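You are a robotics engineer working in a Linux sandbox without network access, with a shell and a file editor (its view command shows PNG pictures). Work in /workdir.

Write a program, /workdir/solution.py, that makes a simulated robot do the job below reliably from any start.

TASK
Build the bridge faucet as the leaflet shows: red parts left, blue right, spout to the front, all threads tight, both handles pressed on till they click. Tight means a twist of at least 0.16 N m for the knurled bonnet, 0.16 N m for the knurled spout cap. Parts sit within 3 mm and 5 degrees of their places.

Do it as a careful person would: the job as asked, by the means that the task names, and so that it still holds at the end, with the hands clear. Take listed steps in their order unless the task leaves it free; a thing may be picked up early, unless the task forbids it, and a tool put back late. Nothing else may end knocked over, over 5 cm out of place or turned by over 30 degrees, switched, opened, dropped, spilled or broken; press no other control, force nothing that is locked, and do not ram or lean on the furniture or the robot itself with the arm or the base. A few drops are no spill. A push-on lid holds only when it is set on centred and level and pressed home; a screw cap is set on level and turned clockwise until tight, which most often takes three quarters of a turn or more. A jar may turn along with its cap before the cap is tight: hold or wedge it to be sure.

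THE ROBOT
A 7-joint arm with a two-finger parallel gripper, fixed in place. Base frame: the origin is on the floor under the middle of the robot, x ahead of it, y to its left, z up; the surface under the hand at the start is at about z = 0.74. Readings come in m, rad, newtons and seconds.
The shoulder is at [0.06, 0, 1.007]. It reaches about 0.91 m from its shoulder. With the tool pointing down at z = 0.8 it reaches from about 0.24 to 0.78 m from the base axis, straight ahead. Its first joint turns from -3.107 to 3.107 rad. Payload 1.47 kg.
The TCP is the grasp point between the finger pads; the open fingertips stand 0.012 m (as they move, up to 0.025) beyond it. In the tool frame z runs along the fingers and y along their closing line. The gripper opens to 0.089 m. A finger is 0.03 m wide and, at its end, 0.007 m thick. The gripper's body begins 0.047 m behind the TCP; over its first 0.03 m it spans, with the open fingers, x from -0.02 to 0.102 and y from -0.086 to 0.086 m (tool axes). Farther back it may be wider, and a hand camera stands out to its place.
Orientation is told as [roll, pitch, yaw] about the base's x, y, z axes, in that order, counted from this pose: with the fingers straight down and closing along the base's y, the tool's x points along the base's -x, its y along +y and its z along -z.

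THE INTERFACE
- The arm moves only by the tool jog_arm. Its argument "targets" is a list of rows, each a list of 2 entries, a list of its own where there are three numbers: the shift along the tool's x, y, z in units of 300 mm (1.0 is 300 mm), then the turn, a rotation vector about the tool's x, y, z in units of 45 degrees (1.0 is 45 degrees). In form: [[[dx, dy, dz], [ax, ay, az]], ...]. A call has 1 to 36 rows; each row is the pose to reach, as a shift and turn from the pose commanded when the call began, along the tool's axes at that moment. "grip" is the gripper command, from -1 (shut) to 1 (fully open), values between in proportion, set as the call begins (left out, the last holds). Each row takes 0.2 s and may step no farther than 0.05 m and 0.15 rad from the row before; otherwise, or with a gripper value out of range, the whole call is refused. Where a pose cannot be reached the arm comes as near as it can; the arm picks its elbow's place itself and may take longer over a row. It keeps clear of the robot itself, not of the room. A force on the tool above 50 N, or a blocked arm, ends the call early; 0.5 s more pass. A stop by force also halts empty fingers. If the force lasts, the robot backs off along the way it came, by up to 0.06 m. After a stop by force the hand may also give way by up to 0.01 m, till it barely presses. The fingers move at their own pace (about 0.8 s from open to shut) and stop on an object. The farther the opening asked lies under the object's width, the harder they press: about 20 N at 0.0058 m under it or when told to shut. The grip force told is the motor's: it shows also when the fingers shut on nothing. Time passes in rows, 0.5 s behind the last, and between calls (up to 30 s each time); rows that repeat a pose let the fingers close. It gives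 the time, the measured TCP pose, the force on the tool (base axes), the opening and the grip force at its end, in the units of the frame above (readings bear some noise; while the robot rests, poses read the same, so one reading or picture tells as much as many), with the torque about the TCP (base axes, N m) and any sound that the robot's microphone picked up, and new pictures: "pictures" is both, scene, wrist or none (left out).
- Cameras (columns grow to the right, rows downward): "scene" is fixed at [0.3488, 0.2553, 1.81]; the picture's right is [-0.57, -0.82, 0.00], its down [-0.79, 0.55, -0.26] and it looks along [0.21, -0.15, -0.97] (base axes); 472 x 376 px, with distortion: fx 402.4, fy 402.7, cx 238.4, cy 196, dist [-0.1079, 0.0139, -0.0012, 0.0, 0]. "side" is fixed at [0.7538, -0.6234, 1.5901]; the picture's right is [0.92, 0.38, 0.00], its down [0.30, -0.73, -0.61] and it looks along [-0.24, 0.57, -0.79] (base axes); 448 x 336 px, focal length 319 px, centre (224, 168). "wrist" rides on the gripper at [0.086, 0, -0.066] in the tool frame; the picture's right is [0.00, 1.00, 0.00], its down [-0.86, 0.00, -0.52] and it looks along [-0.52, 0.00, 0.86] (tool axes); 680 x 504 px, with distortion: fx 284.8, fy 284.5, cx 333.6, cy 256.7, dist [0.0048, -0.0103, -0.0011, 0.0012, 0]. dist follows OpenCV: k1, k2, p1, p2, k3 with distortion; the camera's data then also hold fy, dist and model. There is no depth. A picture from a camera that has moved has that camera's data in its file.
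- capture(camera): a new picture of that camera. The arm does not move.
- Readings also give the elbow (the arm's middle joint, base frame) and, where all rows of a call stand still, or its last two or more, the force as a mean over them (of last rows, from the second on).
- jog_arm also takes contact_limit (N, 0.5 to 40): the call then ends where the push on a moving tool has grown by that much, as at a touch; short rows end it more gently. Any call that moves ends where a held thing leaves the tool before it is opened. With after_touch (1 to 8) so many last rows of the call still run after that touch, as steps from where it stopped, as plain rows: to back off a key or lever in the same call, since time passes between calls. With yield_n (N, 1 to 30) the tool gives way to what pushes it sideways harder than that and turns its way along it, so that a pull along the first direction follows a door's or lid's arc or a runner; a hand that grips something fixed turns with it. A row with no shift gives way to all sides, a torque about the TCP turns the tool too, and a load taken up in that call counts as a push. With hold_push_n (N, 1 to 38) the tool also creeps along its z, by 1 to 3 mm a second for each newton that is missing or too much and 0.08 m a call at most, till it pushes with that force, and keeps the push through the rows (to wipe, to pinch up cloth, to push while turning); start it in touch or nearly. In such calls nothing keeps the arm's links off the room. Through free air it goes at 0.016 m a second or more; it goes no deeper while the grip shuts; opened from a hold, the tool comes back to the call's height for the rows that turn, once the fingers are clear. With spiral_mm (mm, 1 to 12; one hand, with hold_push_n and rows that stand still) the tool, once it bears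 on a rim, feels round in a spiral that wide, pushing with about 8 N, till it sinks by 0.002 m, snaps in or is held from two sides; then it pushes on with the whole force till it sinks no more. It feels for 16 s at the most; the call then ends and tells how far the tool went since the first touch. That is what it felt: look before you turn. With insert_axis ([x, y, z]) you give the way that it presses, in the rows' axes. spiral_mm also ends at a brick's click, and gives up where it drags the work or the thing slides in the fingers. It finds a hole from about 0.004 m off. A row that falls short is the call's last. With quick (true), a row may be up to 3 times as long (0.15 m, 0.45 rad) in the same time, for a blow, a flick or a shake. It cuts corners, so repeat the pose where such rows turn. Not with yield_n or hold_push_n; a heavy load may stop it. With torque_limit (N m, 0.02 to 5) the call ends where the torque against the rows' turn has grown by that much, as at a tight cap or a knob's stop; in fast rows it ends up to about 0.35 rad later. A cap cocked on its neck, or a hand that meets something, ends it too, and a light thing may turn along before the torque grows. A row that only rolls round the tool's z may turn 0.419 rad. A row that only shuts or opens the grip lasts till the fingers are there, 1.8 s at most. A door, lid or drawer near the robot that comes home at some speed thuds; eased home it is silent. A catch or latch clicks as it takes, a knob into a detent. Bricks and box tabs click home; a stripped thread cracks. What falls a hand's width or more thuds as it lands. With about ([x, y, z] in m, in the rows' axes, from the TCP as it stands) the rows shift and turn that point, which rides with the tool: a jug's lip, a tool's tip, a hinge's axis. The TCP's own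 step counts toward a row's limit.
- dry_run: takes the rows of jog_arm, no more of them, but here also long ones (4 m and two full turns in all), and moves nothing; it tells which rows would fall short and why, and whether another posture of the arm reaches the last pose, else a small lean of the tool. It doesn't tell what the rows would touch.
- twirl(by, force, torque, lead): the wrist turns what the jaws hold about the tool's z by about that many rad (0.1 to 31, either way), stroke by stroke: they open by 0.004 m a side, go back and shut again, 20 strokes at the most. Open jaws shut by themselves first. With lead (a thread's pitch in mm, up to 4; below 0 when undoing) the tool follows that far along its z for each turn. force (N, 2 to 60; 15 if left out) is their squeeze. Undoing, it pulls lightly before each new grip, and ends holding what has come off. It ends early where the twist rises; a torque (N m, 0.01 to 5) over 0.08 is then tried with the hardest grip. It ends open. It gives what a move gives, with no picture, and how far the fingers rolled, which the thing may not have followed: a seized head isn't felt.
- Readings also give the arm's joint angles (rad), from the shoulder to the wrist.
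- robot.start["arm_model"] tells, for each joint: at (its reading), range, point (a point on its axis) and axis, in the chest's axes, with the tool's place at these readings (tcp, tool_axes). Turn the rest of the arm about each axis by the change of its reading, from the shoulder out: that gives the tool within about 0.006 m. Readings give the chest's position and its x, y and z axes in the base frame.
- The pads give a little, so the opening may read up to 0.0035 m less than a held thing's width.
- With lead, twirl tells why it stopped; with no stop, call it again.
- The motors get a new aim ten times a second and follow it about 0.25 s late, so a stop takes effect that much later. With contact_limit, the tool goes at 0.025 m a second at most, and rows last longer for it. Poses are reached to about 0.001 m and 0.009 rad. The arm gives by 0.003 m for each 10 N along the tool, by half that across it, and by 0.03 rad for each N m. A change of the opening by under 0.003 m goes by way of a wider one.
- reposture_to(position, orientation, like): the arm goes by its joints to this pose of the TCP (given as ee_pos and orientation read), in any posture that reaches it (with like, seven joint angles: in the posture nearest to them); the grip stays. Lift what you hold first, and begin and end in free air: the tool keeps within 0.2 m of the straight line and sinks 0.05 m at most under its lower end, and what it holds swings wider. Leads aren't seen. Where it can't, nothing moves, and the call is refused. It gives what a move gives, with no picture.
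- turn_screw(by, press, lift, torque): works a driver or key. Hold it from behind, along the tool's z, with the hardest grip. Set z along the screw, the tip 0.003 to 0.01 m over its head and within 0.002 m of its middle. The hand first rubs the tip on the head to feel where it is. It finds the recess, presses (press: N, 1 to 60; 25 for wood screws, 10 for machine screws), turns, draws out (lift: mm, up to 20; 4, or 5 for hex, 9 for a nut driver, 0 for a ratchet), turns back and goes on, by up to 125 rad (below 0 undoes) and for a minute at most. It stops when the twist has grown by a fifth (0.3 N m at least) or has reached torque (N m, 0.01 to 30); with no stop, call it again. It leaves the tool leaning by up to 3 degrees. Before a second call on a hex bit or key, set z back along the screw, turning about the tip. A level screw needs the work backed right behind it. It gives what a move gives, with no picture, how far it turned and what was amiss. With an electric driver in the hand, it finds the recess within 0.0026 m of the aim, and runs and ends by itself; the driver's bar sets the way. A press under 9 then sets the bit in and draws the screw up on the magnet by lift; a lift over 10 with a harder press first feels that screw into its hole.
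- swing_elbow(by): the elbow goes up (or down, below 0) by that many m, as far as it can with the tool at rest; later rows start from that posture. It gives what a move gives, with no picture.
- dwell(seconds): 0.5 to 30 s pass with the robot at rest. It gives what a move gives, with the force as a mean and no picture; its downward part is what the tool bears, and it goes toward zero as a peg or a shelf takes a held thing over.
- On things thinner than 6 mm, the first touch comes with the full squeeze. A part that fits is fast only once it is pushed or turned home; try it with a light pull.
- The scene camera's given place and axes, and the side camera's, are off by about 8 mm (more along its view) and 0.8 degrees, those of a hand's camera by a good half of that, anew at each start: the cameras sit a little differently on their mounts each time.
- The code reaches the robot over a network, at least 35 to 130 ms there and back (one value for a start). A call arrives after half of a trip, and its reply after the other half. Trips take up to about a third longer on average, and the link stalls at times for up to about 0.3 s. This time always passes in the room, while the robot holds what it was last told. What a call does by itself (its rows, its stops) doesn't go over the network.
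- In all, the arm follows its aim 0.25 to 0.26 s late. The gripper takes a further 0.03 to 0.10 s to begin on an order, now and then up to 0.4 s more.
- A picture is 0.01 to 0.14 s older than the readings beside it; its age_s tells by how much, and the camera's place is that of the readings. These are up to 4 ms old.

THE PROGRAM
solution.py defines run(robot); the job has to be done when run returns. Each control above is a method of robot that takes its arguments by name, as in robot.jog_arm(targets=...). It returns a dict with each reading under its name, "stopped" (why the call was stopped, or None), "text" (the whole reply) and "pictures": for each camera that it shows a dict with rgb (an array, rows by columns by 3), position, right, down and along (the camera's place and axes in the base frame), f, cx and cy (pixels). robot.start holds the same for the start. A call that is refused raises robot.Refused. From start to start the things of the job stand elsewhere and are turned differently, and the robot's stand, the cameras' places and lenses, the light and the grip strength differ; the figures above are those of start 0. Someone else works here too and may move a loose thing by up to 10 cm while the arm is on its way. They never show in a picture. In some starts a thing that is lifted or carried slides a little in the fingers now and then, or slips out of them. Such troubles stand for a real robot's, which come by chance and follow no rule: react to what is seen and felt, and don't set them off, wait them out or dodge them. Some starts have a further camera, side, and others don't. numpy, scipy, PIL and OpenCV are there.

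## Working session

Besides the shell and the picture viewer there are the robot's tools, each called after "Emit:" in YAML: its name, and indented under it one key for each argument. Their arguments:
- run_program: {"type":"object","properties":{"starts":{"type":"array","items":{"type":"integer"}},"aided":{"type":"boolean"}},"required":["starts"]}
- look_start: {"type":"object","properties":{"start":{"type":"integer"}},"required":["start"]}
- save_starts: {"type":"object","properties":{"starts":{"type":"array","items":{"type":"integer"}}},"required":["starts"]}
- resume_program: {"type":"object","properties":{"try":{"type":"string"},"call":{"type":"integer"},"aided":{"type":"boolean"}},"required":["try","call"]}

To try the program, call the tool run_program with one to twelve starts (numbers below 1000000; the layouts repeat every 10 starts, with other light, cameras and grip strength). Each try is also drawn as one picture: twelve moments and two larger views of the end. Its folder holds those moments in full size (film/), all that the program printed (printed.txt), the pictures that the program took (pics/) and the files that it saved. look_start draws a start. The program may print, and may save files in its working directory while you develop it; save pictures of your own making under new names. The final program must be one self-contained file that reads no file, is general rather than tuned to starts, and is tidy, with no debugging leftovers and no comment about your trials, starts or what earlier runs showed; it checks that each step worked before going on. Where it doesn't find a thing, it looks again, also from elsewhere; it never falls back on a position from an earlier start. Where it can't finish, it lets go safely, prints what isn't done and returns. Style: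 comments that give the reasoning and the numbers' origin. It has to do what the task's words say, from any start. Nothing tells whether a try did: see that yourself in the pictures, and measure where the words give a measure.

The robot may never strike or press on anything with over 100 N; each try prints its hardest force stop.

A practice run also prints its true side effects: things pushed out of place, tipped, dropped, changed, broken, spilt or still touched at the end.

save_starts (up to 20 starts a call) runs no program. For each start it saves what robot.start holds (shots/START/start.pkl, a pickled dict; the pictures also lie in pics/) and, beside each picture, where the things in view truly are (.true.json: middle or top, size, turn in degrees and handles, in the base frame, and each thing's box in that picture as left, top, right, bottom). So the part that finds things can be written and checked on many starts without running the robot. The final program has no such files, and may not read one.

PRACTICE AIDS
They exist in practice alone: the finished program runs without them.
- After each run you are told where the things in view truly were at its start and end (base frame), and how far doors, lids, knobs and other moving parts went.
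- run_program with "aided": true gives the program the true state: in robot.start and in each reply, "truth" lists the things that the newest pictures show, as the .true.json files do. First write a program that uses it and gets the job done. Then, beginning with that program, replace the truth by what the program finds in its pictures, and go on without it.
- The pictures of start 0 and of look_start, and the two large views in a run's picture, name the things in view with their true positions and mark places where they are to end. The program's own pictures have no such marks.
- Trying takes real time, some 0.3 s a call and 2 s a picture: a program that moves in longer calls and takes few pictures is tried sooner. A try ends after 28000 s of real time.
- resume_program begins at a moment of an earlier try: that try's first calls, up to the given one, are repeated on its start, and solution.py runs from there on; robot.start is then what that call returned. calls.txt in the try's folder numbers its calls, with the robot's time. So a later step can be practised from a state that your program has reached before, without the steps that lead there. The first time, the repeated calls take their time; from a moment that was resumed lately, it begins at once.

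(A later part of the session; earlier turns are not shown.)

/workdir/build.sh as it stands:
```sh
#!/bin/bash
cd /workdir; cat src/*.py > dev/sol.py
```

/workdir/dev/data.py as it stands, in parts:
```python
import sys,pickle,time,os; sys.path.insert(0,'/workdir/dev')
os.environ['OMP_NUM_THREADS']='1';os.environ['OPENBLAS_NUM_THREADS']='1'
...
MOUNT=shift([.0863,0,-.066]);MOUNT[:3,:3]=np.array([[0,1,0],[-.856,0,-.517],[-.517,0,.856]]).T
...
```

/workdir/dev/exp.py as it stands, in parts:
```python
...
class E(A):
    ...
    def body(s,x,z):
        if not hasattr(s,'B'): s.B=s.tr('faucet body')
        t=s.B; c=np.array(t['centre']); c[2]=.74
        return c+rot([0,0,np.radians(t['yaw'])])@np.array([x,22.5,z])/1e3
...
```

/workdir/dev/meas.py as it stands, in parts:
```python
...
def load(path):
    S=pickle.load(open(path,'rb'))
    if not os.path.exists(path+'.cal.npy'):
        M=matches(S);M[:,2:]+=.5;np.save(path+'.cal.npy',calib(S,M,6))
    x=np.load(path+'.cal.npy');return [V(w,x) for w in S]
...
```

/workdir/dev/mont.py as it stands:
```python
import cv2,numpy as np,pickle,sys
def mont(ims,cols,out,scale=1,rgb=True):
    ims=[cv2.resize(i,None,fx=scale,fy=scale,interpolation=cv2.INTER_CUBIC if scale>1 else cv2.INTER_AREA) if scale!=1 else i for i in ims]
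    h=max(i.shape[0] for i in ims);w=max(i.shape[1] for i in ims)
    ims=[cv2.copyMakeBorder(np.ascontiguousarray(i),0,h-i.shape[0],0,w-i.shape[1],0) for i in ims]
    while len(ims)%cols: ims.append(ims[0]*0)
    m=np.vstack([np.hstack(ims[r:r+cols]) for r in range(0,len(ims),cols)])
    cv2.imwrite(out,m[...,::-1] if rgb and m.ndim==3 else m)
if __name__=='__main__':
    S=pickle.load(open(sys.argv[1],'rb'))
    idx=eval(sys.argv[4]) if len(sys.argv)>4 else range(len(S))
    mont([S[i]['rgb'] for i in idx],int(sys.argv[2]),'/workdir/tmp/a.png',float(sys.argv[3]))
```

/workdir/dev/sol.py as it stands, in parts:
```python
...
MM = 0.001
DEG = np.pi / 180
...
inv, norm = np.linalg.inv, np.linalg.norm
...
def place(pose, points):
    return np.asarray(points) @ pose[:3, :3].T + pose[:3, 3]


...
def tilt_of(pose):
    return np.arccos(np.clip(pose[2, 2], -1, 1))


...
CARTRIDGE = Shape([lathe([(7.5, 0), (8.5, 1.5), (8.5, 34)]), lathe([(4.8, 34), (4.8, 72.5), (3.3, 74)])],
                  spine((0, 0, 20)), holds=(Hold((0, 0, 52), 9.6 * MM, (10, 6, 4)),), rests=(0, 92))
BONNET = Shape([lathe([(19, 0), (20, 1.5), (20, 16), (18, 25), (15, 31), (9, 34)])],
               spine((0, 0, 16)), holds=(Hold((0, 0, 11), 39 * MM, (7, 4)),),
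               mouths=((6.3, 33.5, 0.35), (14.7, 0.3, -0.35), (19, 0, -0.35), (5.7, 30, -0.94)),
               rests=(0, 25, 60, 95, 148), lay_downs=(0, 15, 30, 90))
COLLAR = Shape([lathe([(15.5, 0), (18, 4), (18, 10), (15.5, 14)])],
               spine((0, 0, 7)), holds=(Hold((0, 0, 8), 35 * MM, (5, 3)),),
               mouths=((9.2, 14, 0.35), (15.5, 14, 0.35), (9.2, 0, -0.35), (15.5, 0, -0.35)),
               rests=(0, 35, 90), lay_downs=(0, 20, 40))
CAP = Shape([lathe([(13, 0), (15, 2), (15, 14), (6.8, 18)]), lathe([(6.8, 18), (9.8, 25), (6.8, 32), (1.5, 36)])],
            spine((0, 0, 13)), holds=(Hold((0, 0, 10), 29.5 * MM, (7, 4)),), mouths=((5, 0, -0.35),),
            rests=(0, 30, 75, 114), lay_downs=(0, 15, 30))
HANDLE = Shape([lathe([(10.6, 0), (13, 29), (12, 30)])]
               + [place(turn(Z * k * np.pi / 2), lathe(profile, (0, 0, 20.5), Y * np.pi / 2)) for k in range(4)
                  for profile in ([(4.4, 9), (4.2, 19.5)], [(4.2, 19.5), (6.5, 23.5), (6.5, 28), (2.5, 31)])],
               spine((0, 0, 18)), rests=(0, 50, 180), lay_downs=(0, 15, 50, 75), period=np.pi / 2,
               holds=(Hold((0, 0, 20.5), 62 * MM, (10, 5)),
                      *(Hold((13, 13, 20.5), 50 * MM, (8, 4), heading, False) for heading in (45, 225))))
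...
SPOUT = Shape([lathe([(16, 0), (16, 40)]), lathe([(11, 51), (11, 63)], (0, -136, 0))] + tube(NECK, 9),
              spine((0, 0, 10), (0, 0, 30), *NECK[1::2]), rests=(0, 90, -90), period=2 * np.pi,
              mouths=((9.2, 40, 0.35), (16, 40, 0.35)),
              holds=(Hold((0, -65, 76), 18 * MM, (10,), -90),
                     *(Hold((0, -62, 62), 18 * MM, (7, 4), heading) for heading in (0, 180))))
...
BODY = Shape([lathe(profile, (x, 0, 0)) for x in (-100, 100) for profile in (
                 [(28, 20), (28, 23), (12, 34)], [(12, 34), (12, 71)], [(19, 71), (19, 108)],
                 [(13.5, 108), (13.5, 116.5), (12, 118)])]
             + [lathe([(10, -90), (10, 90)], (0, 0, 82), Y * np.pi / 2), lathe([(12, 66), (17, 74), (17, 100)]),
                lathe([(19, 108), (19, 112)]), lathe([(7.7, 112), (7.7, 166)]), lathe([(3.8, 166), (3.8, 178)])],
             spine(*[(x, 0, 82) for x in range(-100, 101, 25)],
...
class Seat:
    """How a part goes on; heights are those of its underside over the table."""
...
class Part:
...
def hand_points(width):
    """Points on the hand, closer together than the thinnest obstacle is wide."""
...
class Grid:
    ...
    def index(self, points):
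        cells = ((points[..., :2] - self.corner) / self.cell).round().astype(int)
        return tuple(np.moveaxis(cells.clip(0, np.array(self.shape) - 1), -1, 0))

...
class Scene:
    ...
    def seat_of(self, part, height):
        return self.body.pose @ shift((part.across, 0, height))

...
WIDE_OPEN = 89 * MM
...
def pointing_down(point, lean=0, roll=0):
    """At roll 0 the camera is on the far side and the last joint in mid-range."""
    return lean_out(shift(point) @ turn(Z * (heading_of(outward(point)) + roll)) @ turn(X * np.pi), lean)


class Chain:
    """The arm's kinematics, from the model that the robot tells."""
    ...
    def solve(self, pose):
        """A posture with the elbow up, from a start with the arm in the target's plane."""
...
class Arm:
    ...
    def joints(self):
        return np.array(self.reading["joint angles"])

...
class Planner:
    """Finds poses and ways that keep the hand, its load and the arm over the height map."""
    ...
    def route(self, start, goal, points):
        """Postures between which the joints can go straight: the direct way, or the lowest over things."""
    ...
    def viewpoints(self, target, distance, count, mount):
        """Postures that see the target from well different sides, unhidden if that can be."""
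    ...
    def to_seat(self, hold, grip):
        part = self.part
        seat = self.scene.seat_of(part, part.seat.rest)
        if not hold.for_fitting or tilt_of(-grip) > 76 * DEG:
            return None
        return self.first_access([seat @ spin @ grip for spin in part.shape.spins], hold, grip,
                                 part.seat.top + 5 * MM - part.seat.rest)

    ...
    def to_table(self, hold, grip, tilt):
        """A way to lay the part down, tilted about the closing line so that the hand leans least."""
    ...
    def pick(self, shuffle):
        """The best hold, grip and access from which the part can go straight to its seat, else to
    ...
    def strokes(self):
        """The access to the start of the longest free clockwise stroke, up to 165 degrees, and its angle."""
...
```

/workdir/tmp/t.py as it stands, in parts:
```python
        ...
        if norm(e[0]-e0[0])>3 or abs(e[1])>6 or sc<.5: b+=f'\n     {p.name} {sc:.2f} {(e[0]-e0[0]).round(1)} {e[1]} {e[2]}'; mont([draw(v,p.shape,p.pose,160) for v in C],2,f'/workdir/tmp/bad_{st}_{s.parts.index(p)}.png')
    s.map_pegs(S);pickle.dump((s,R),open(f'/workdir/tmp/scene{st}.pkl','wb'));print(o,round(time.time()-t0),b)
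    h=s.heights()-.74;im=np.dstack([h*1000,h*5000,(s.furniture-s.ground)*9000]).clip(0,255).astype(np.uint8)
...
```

```bash
cd /workdir; cat > src/6_task.py <<'E'


# ---------------------------------------------------------------- the job

HOME = pointing_down(np.array([0.33, 0, 1.15]))


def parts_list():
    """The parts in the leaflet's order, with the heights of their seats as measured on the faucet."""
    def seat(top, entry, rest, push, thread=0):
        return Seat(top * MM, entry * MM, rest * MM, push, thread * MM)

    sides = (("left", "red", -0.1), ("right", "blue", 0.1))
    return [*(Part(f"{colour} cartridge", CARTRIDGE, colour, across, seat(118, 118, 97, 4)) for _, colour, across in sides),
            *(Part(f"{side} bonnet", BONNET, "brass", across, seat(171, 146, 112, 4, 4.5)) for side, _, across in sides),
            Part("collar", COLLAR, "white", 0, seat(178, 166, 112, 3)),
            Part("spout", SPOUT, "brass", 0, seat(178, 166, 126, 2)),
            Part("spout cap", CAP, "brass", 0, seat(178, 178, 171, 6, 3.8)),
            *(Part(f"{colour} handle", HANDLE, colour, across, seat(171, 171, 153, 8)) for _, colour, across in sides)]
E
cat > tmp/p.py <<'E'
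import sys; sys.path.insert(0,'/workdir/dev')
from data import *
cv2.setNumThreads(1)
def mkscene(st):
    s,_=pickle.load(open(f'/workdir/tmp/scene{st}.pkl','rb'));P=parts_list()
    for p,i in zip(P,[3,4,5,6,8,0,7,1,2]): p.pose=s.parts[i].pose
    s.parts=P;s.body.shape=BODY;return s
def desc(a): return f'tilt {tilt_of(-a.path[-1])/DEG:.0f} rise {(a.path[0][2,3]-a.path[-1][2,3])*1e3:.0f} q7 {a.joints[6]:.1f} q5 {a.joints[4]:.1f}'
if __name__=='__main__':
  for st in map(int,sys.argv[1:]):
    s=mkscene(st);ch=Chain(pickle.load(open(f'/workdir/shots/{st}/start.pkl','rb')));q=ch.solve(HOME);print('start',st)
    for p in s.parts:
        t0=time.time();o=f'  {p.name:15s}'
        try:
            pl=Planner(s,ch,p);vs=pl.viewpoints(p.middle,.2,3,MOUNT);o+=f' views {len(vs)} r'
            for v in vs: o+=str(len(pl.route(q,v,hand_points(WIDE_OPEN))));q=v
            hold,grip,acc,tilt=pl.pick(lambda:0);o+=f' | hold {p.shape.holds.index(hold)} slant {tilt_of(-grip)/DEG:.0f} {desc(acc)}'
            o+=' r'+str(len(pl.route(q,acc.joints,hand_points(WIDE_OPEN))))
            a2=pl.to_seat(hold,grip) if tilt is None else pl.to_table(hold,grip,tilt);o+=(' | seat ' if tilt is None else f' | TABLE {tilt/DEG:.0f} ')+desc(a2)
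            o+=' r'+str(len(pl.route(acc.joints,a2.joints,np.vstack([hand_points(hold.width),place(inv(grip),p.shape.points)]))));q=a2.joints
            p.pose=s.seat_of(p,p.seat.rest);p.fitted=True
            if p.seat.thread: a,ang=Planner(s,ch,p).strokes();o+=f' | stroke {ang/DEG:.0f} '+desc(a)
        except Trouble as e: o+=f' TROUBLE {e}';p.pose=s.seat_of(p,p.seat.rest);p.fitted=True
        print(o,f'{time.time()-t0:.0f}s')
E
./build.sh; (timeout 500 python3 tmp/p.py 10 1 2 3 4 > tmp/o1 2>&1 & timeout 500 python3 tmp/p.py 5 6 7 8 9 > tmp/o2 2>&1; wait); cat tmp/o1 tmp/o2
```

```text
start 10
  red cartridge   views 3 r111 | hold 0 slant 10 tilt 10 rise 57 q7 -0.0 q5 0.0 r1 | seat tilt 10 rise 56 q7 -0.1 q5 0.0 r1 1s
  blue cartridge  views 3 r111 | hold 0 slant 10 tilt 10 rise 57 q7 -0.0 q5 0.0 r1 | seat tilt 10 rise 56 q7 -0.1 q5 0.0 r1 1s
  left bonnet     views 3 r111 | hold 0 slant 0 tilt 0 rise 50 q7 0.8 q5 0.0 r1 | seat tilt 0 rise 81 q7 -0.1 q5 0.0 r2 | stroke 165 tilt 0 rise 86 q7 -1.7 q5 0.0 1s
  right bonnet    views 3 r211 | hold 0 slant 0 tilt 0 rise 50 q7 -0.5 q5 0.0 r2 | seat tilt 0 rise 81 q7 -0.1 q5 0.0 r2 | stroke 165 tilt 0 rise 86 q7 -1.7 q5 0.0 1s
  collar          views 3 r211 | hold 0 slant 0 tilt 0 rise 48 q7 -0.0 q5 0.0 r1 | seat tilt 0 rise 88 q7 0.0 q5 0.0 r2 0s
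  spout           views 3 r111 | hold 0 slant 0 tilt 1 rise 81 q7 -1.8 q5 0.0 r1 | seat tilt 0 rise 81 q7 2.7 q5 0.0 r1 1s
  spout cap       views 3 r211 | hold 0 slant 70 tilt 47 rise 52 q7 2.2 q5 -1.2 r1 | TABLE 30 tilt 40 rise 57 q7 1.9 q5 0.9 r1 | stroke 75 tilt 0 rise 62 q7 1.6 q5 0.0 1s
  red handle      views 3 r111 | hold 0 slant 0 tilt 0 rise 37 q7 -0.7 q5 0.0 r1 | seat tilt 0 rise 40 q7 -0.6 q5 0.0 r3 1s
  blue handle     views 3 r211 | hold 0 slant 0 tilt 0 rise 37 q7 -0.2 q5 0.0 r1 | seat tilt 0 rise 40 q7 -0.4 q5 0.0 r3 1s
start 1
  red cartridge   views 3 r111 | hold 0 slant 0 tilt 0 rise 57 q7 0.0 q5 0.0 r1 | seat tilt 0 rise 54 q7 -0.1 q5 0.0 r1 1s
  blue cartridge  views 3 r111 | hold 0 slant 0 tilt 0 rise 57 q7 -0.0 q5 0.0 r1 | seat tilt 0 rise 54 q7 -0.1 q5 0.0 r1 1s
  left bonnet     views 3 r211 | hold 0 slant 0 tilt 0 rise 50 q7 -0.3 q5 0.0 r1 | seat tilt 0 rise 81 q7 -0.1 q5 0.0 r1 | stroke 165 tilt 0 rise 86 q7 -1.7 q5 0.0 1s
  right bonnet    views 3 r111 | hold 0 slant 0 tilt 28 rise 55 q7 -0.9 q5 -0.3 r1 | seat tilt 0 rise 81 q7 -0.1 q5 0.0 r1 | stroke 165 tilt 0 rise 86 q7 -1.6 q5 0.0 1s
  collar          views 3 r111 | hold 0 slant 0 tilt 0 rise 48 q7 -0.3 q5 0.0 r1 | seat tilt 0 rise 88 q7 -0.1 q5 0.0 r1 1s
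  spout           views 3 r111 | hold 0 slant 0 tilt 2 rise 80 q7 -2.0 q5 0.0 r1 | seat tilt 0 rise 81 q7 -1.8 q5 0.0 r1 1s
  spout cap       views 3 r111 | hold 0 slant 0 tilt 0 rise 54 q7 -1.3 q5 0.0 r1 | seat tilt 0 rise 54 q7 0.7 q5 0.0 r2 | stroke 120 tilt 0 rise 62 q7 -2.7 q5 0.0 1s
  red handle      views 3 r211 | hold 0 slant 0 tilt 0 rise 37 q7 0.4 q5 0.0 r1 | seat tilt 0 rise 40 q7 -0.1 q5 0.0 r2 1s
  blue handle     views 3 r311 | hold 0 slant 0 tilt 0 rise 37 q7 -0.4 q5 0.0 r1 | seat tilt 0 rise 40 q7 -0.1 q5 0.0 r2 1s
start 2
  red cartridge   views 3 r111 | hold 0 slant 10 tilt 10 rise 57 q7 -0.0 q5 0.0 r1 | seat tilt 10 rise 56 q7 0.1 q5 -0.0 r1 1s
  blue cartridge  views 3 r111 | hold 0 slant 0 tilt 0 rise 57 q7 -0.0 q5 0.0 r1 | seat tilt 0 rise 54 q7 -0.1 q5 -0.0 r1 1s
  left bonnet     views 3 r111 | hold 0 slant 0 tilt 0 rise 50 q7 0.3 q5 0.0 r1 | seat tilt 0 rise 81 q7 0.1 q5 0.0 r2 | stroke 165 tilt 0 rise 86 q7 -1.5 q5 0.0 1s
  right bonnet    views 3 r111 | hold 0 slant 10 tilt 10 rise 52 q7 2.6 q5 0.1 r2 | seat tilt 10 rise 81 q7 -0.1 q5 -0.0 r1 | stroke 165 tilt 0 rise 86 q7 -1.7 q5 -0.0 1s
  collar          views 3 r211 | hold 0 slant 0 tilt 0 rise 48 q7 -0.0 q5 0.0 r1 | seat tilt 0 rise 88 q7 0.1 q5 -0.0 r2 1s
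  spout           views 3 r111 | hold 0 slant 0 tilt 1 rise 81 q7 -2.1 q5 0.0 r1 | seat tilt 0 rise 81 q7 1.8 q5 -0.0 r2 1s
  spout cap       views 3 r231 | hold 0 slant 0 tilt 0 rise 54 q7 -0.0 q5 0.0 r1 | seat tilt 0 rise 54 q7 -0.7 q5 -0.0 r3 | stroke 120 tilt 0 rise 62 q7 0.6 q5 -0.0 1s
  red handle      views 3 r322 | hold 0 slant 10 tilt 10 rise 47 q7 -0.9 q5 0.1 r2 | seat tilt 10 rise 40 q7 0.1 q5 -0.0 r2 1s
  blue handle     views 3 r211 | hold 0 slant 0 tilt 0 rise 37 q7 -0.4 q5 0.0 r1 | seat tilt 0 rise 40 q7 0.1 q5 -0.0 r2 1s
start 3
  red cartridge   views 3 r111 | hold 0 slant 10 tilt 10 rise 57 q7 0.0 q5 0.0 r1 | seat tilt 10 rise 56 q7 0.1 q5 -0.0 r1 1s
  blue cartridge  views 3 r111 | hold 0 slant 0 tilt 0 rise 57 q7 -0.0 q5 0.0 r1 | seat tilt 0 rise 54 q7 -0.0 q5 -0.0 r1 1s
  left bonnet     views 3 r222 | hold 0 slant 10 tilt 10 rise 52 q7 2.8 q5 0.1 r1 | seat tilt 10 rise 81 q7 0.1 q5 0.0 r2 | stroke 165 tilt 0 rise 85 q7 -1.5 q5 -0.0 1s
  right bonnet    views 3 r111 | hold 0 slant 0 tilt 0 rise 50 q7 -0.0 q5 0.0 r1 | seat tilt 0 rise 81 q7 -0.0 q5 -0.0 r2 | stroke 165 tilt 0 rise 85 q7 -1.6 q5 -0.0 1s
  collar          views 3 r111 | hold 0 slant 0 tilt 0 rise 48 q7 -0.0 q5 -0.0 r1 | seat tilt 0 rise 88 q7 -0.1 q5 -0.0 r2 1s
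  spout           views 3 r111 | hold 0 slant 0 tilt 1 rise 81 q7 -1.9 q5 0.0 r1 | seat tilt 0 rise 81 q7 -0.1 q5 -0.0 r2 1s
  spout cap       views 3 r112 | hold 0 slant 0 tilt 0 rise 54 q7 -0.5 q5 0.0 r3 | seat tilt 0 rise 54 q7 -0.1 q5 -0.0 r1 | stroke 120 tilt 0 rise 62 q7 -1.1 q5 -0.0 1s
  red handle      views 3 r211 | hold 0 slant 10 tilt 10 rise 40 q7 0.6 q5 -0.1 r1 | seat tilt 10 rise 40 q7 0.1 q5 -0.0 r2 1s
  blue handle     views 3 r211 | hold 0 slant 0 tilt 0 rise 37 q7 0.4 q5 0.0 r1 | seat tilt 0 rise 40 q7 -0.3 q5 -0.0 r2 1s
start 4
  red cartridge   views 3 r111 | hold 0 slant 20 tilt 20 rise 64 q7 -0.0 q5 0.0 r1 | seat tilt 20 rise 59 q7 0.2 q5 -0.1 r1 1s
  blue cartridge  views 3 r112 | hold 0 slant 0 tilt 0 rise 57 q7 -0.0 q5 0.0 r2 | seat tilt 0 rise 54 q7 0.1 q5 0.0 r1 1s
  left bonnet     views 3 r122 | hold 0 slant 0 tilt 0 rise 118 q7 -1.0 q5 0.0 TROUBLE no free way for the arm 1s
  right bonnet    views 3 r211 | hold 0 slant 0 tilt 0 rise 50 q7 -0.0 q5 0.0 r1 | seat tilt 0 rise 81 q7 0.1 q5 0.0 r2 | stroke 165 tilt 0 rise 85 q7 -1.5 q5 0.0 1s
  collar          views 3 r211 | hold 0 slant 0 tilt 0 rise 48 q7 -0.0 q5 0.0 r1 | seat tilt 0 rise 88 q7 -0.0 q5 0.0 r2 1s
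  spout           views 3 r111 | hold 0 slant 0 tilt 2 rise 80 q7 -2.2 q5 0.0 r1 | seat tilt 0 rise 81 q7 -0.3 q5 0.0 r2 1s
  spout cap       views 3 r111 | hold 0 slant 0 tilt 0 rise 54 q7 -1.0 q5 0.0 r1 | seat tilt 0 rise 54 q7 -0.0 q5 0.0 r2 | stroke 120 tilt 0 rise 62 q7 -1.3 q5 0.0 1s
  red handle      views 3 r111 | hold 0 slant 0 tilt 0 rise 37 q7 0.0 q5 0.0 r1 | seat tilt 0 rise 40 q7 -0.1 q5 0.0 r2 1s
  blue handle     views 3 r311 | hold 0 slant 20 tilt 20 rise 42 q7 -0.8 q5 0.2 r1 | seat tilt 20 rise 42 q7 -0.6 q5 0.2 r2 1s
start 5
  red cartridge   views 3 r111 | hold 0 slant 0 tilt 0 rise 57 q7 0.0 q5 0.0 r1 | seat tilt 0 rise 54 q7 0.1 q5 0.0 r1 1s
  blue cartridge  views 3 r211 | hold 0 slant 0 tilt 0 rise 62 q7 -0.0 q5 0.0 r1 | seat tilt 0 rise 54 q7 -0.0 q5 0.0 r1 1s
  left bonnet     views 3 r211 | hold 0 slant 100 tilt 52 rise 65 q7 2.4 q5 -0.8 r1 | TABLE 90 tilt 10 rise 49 q7 0.3 q5 0.1 r2 | stroke 165 tilt 0 rise 90 q7 -1.5 q5 0.0 1s
  right bonnet    views 3 r321 | hold 0 slant 0 tilt 0 rise 55 q7 0.0 q5 0.0 TROUBLE no free way for the arm 1s
  collar          views 3 r311 | hold 0 slant 0 tilt 0 rise 48 q7 0.0 q5 0.0 r1 | seat tilt 0 rise 88 q7 -0.2 q5 0.0 r2 1s
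  spout           views 3 r111 | hold 0 slant 0 tilt 2 rise 81 q7 -2.1 q5 0.0 r1 | seat tilt 0 rise 81 q7 1.4 q5 0.0 r2 1s
  spout cap       views 3 r213 | hold 0 slant 0 tilt 0 rise 54 q7 -0.8 q5 0.0 TROUBLE no free way for the arm 1s
  red handle      views 3 r323 | hold 0 slant 0 tilt 0 rise 136 q7 1.4 q5 0.0 r3 | seat tilt 0 rise 45 q7 -0.2 q5 0.0 r3 1s
  blue handle     views 3 r211 | hold 0 slant 0 tilt 0 rise 37 q7 -0.5 q5 0.0 r1 | seat tilt 0 rise 40 q7 -0.3 q5 0.0 r2 1s
start 6
  red cartridge   views 3 r111 | hold 0 slant 10 tilt 10 rise 57 q7 0.0 q5 0.0 r1 | seat tilt 10 rise 56 q7 -0.1 q5 0.0 r1 1s
  blue cartridge  views 3 r111 | hold 0 slant 0 tilt 0 rise 57 q7 -0.0 q5 0.0 r1 | seat tilt 0 rise 54 q7 -0.0 q5 -0.0 r1 1s
  left bonnet     views 3 r111 | hold 0 slant 0 tilt 0 rise 50 q7 -0.0 q5 0.0 r1 | seat tilt 0 rise 81 q7 -0.1 q5 0.0 r2 | stroke 165 tilt 0 rise 86 q7 -1.7 q5 0.0 1s
  right bonnet    views 3 r111 | hold 0 slant 0 tilt 0 rise 50 q7 -0.0 q5 0.0 r1 | seat tilt 0 rise 81 q7 -0.0 q5 -0.0 r2 | stroke 165 tilt 0 rise 86 q7 -1.6 q5 -0.0 1s
  collar          views 3 r211 | hold 0 slant 0 tilt 0 rise 48 q7 -1.3 q5 0.0 r1 | seat tilt 0 rise 88 q7 -0.1 q5 -0.0 r1 0s
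  spout           views 3 r111 | hold 0 slant 0 tilt 1 rise 81 q7 -2.2 q5 0.0 r1 | seat tilt 0 rise 81 q7 0.2 q5 -0.0 r1 1s
  spout cap       views 3 r111 | hold 0 slant 0 tilt 0 rise 54 q7 -0.0 q5 0.0 r1 | seat tilt 0 rise 54 q7 -0.1 q5 -0.0 r2 | stroke 120 tilt 0 rise 62 q7 -0.8 q5 -0.0 1s
  red handle      views 3 r111 | hold 0 slant 10 tilt 10 rise 40 q7 0.1 q5 -0.0 r1 | seat tilt 10 rise 40 q7 0.5 q5 -0.1 r1 1s
  blue handle     views 3 r111 | hold 0 slant 0 tilt 0 rise 37 q7 -0.4 q5 0.0 r1 | seat tilt 0 rise 40 q7 -0.0 q5 -0.0 r1 1s
start 7
  red cartridge   views 3 r111 | hold 0 slant 0 tilt 0 rise 57 q7 0.0 q5 0.0 r1 | seat tilt 0 rise 54 q7 -0.1 q5 0.0 r2 1s
  blue cartridge  views 3 r111 | hold 0 slant 0 tilt 0 rise 62 q7 -0.0 q5 0.0 r1 | seat tilt 0 rise 54 q7 -0.1 q5 -0.0 r3 1s
  left bonnet     views 3 r211 | hold 0 slant 0 tilt 0 rise 50 q7 0.0 q5 -0.0 r1 | seat tilt 0 rise 81 q7 -0.1 q5 0.0 r2 | stroke 165 tilt 0 rise 85 q7 -1.6 q5 0.0 1s
  right bonnet    views 3 r111 | hold 0 slant 10 tilt 10 rise 54 q7 -0.0 q5 0.0 r1 | seat tilt 10 rise 81 q7 -0.1 q5 0.0 r2 | stroke 165 tilt 0 rise 85 q7 -1.7 q5 -0.0 1s
  collar          views 3 r111 | hold 0 slant 0 tilt 0 rise 48 q7 -0.0 q5 0.0 r1 | seat tilt 0 rise 88 q7 0.1 q5 -0.0 r2 1s
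  spout           views 3 r111 | hold 0 slant 0 tilt 2 rise 81 q7 -2.1 q5 0.0 r1 | seat tilt 0 rise 81 q7 0.7 q5 -0.0 r2 1s
  spout cap       views 3 r112 | hold 0 slant 20 tilt 20 rise 55 q7 -0.0 q5 0.0 TROUBLE no free way for the arm 1s
  red handle      views 3 r111 | hold 0 slant 0 tilt 0 rise 37 q7 0.5 q5 0.0 r1 | seat tilt 0 rise 40 q7 0.7 q5 0.0 r2 1s
  blue handle     views 3 r211 | hold 0 slant 0 tilt 0 rise 37 q7 1.2 q5 0.0 r1 | seat tilt 0 rise 40 q7 0.4 q5 -0.0 r2 1s
start 8
  red cartridge   views 3 r111 | hold 0 slant 0 tilt 0 rise 57 q7 -0.0 q5 -0.0 r1 | seat tilt 0 rise 54 q7 0.1 q5 -0.0 r2 1s
  blue cartridge  views 3 r111 | hold 0 slant 0 tilt 0 rise 57 q7 -0.0 q5 -0.0 r1 | seat tilt 0 rise 54 q7 -0.0 q5 -0.0 r1 1s
  left bonnet     views 3 r111 | hold 0 slant 0 tilt 0 rise 50 q7 -0.0 q5 -0.0 r1 | seat tilt 0 rise 81 q7 0.1 q5 -0.0 r2 | stroke 165 tilt 0 rise 85 q7 -1.5 q5 -0.0 1s
  right bonnet    views 3 r211 | hold 0 slant 0 tilt 0 rise 50 q7 -0.0 q5 0.0 r1 | seat tilt 0 rise 81 q7 -0.0 q5 -0.0 r2 | stroke 165 tilt 0 rise 85 q7 -1.6 q5 -0.0 1s
  collar          views 3 r111 | hold 0 slant 30 tilt 30 rise 48 q7 -0.0 q5 0.0 r1 | seat tilt 30 rise 88 q7 0.1 q5 -0.0 r1 1s
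  spout           views 3 r111 | hold 0 slant 0 tilt 1 rise 81 q7 -2.2 q5 0.0 r1 | seat tilt 0 rise 81 q7 -1.4 q5 -0.0 r1 1s
  spout cap       views 3 r111 | hold 0 slant 100 tilt 29 rise 51 q7 -0.9 q5 -0.3 r1 | TABLE 129 tilt 29 rise 51 q7 -0.4 q5 -0.2 r2 | stroke 120 tilt 0 rise 62 q7 -2.3 q5 -0.0 1s
  red handle      views 3 r211 | hold 0 slant 10 tilt 10 rise 40 q7 1.3 q5 -0.1 r1 | seat tilt 10 rise 40 q7 0.5 q5 -0.1 r1 1s
  blue handle     views 3 r311 | hold 0 slant 0 tilt 0 rise 37 q7 -0.6 q5 -0.0 r1 | seat tilt 0 rise 40 q7 0.2 q5 -0.0 r1 1s
start 9
  red cartridge   views 3 r111 | hold 0 slant 10 tilt 10 rise 57 q7 -0.0 q5 0.0 r1 | seat tilt 10 rise 56 q7 0.1 q5 -0.0 r1 1s
  blue cartridge  views 3 r111 | hold 0 slant 0 tilt 0 rise 57 q7 -0.0 q5 -0.0 r1 | seat tilt 0 rise 54 q7 0.1 q5 -0.0 r1 1s
  left bonnet     views 3 r221 | hold 0 slant 0 tilt 0 rise 60 q7 0.3 q5 0.0 r1 | seat tilt 0 rise 81 q7 0.0 q5 0.0 r2 | stroke 165 tilt 0 rise 85 q7 -1.5 q5 0.0 1s
  right bonnet    views 3 r111 | hold 0 slant 0 tilt 0 rise 50 q7 -0.0 q5 0.0 r1 | seat tilt 0 rise 81 q7 0.1 q5 -0.0 r1 | stroke 165 tilt 0 rise 85 q7 -1.5 q5 -0.0 1s
  collar          views 3 r211 | hold 0 slant 0 tilt 0 rise 48 q7 0.0 q5 -0.0 r1 | seat tilt 0 rise 88 q7 -0.2 q5 -0.0 r2 1s
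  spout           views 3 r111 | hold 0 slant 0 tilt 1 rise 81 q7 -2.2 q5 0.0 r1 | seat tilt 0 rise 81 q7 1.8 q5 -0.0 r2 1s
  spout cap       views 3 r222 | hold 0 slant 0 tilt 0 rise 184 q7 -0.0 q5 -0.0 TROUBLE no free way for the arm 1s
  red handle      views 3 r111 | hold 0 slant 10 tilt 10 rise 40 q7 -1.2 q5 0.1 r1 | seat tilt 10 rise 40 q7 0.1 q5 -0.0 r1 1s
  blue handle     views 3 r211 | hold 0 slant 0 tilt 0 rise 37 q7 -0.3 q5 0.0 r1 | seat tilt 0 rise 40 q7 0.1 q5 -0.0 r2 1s
```

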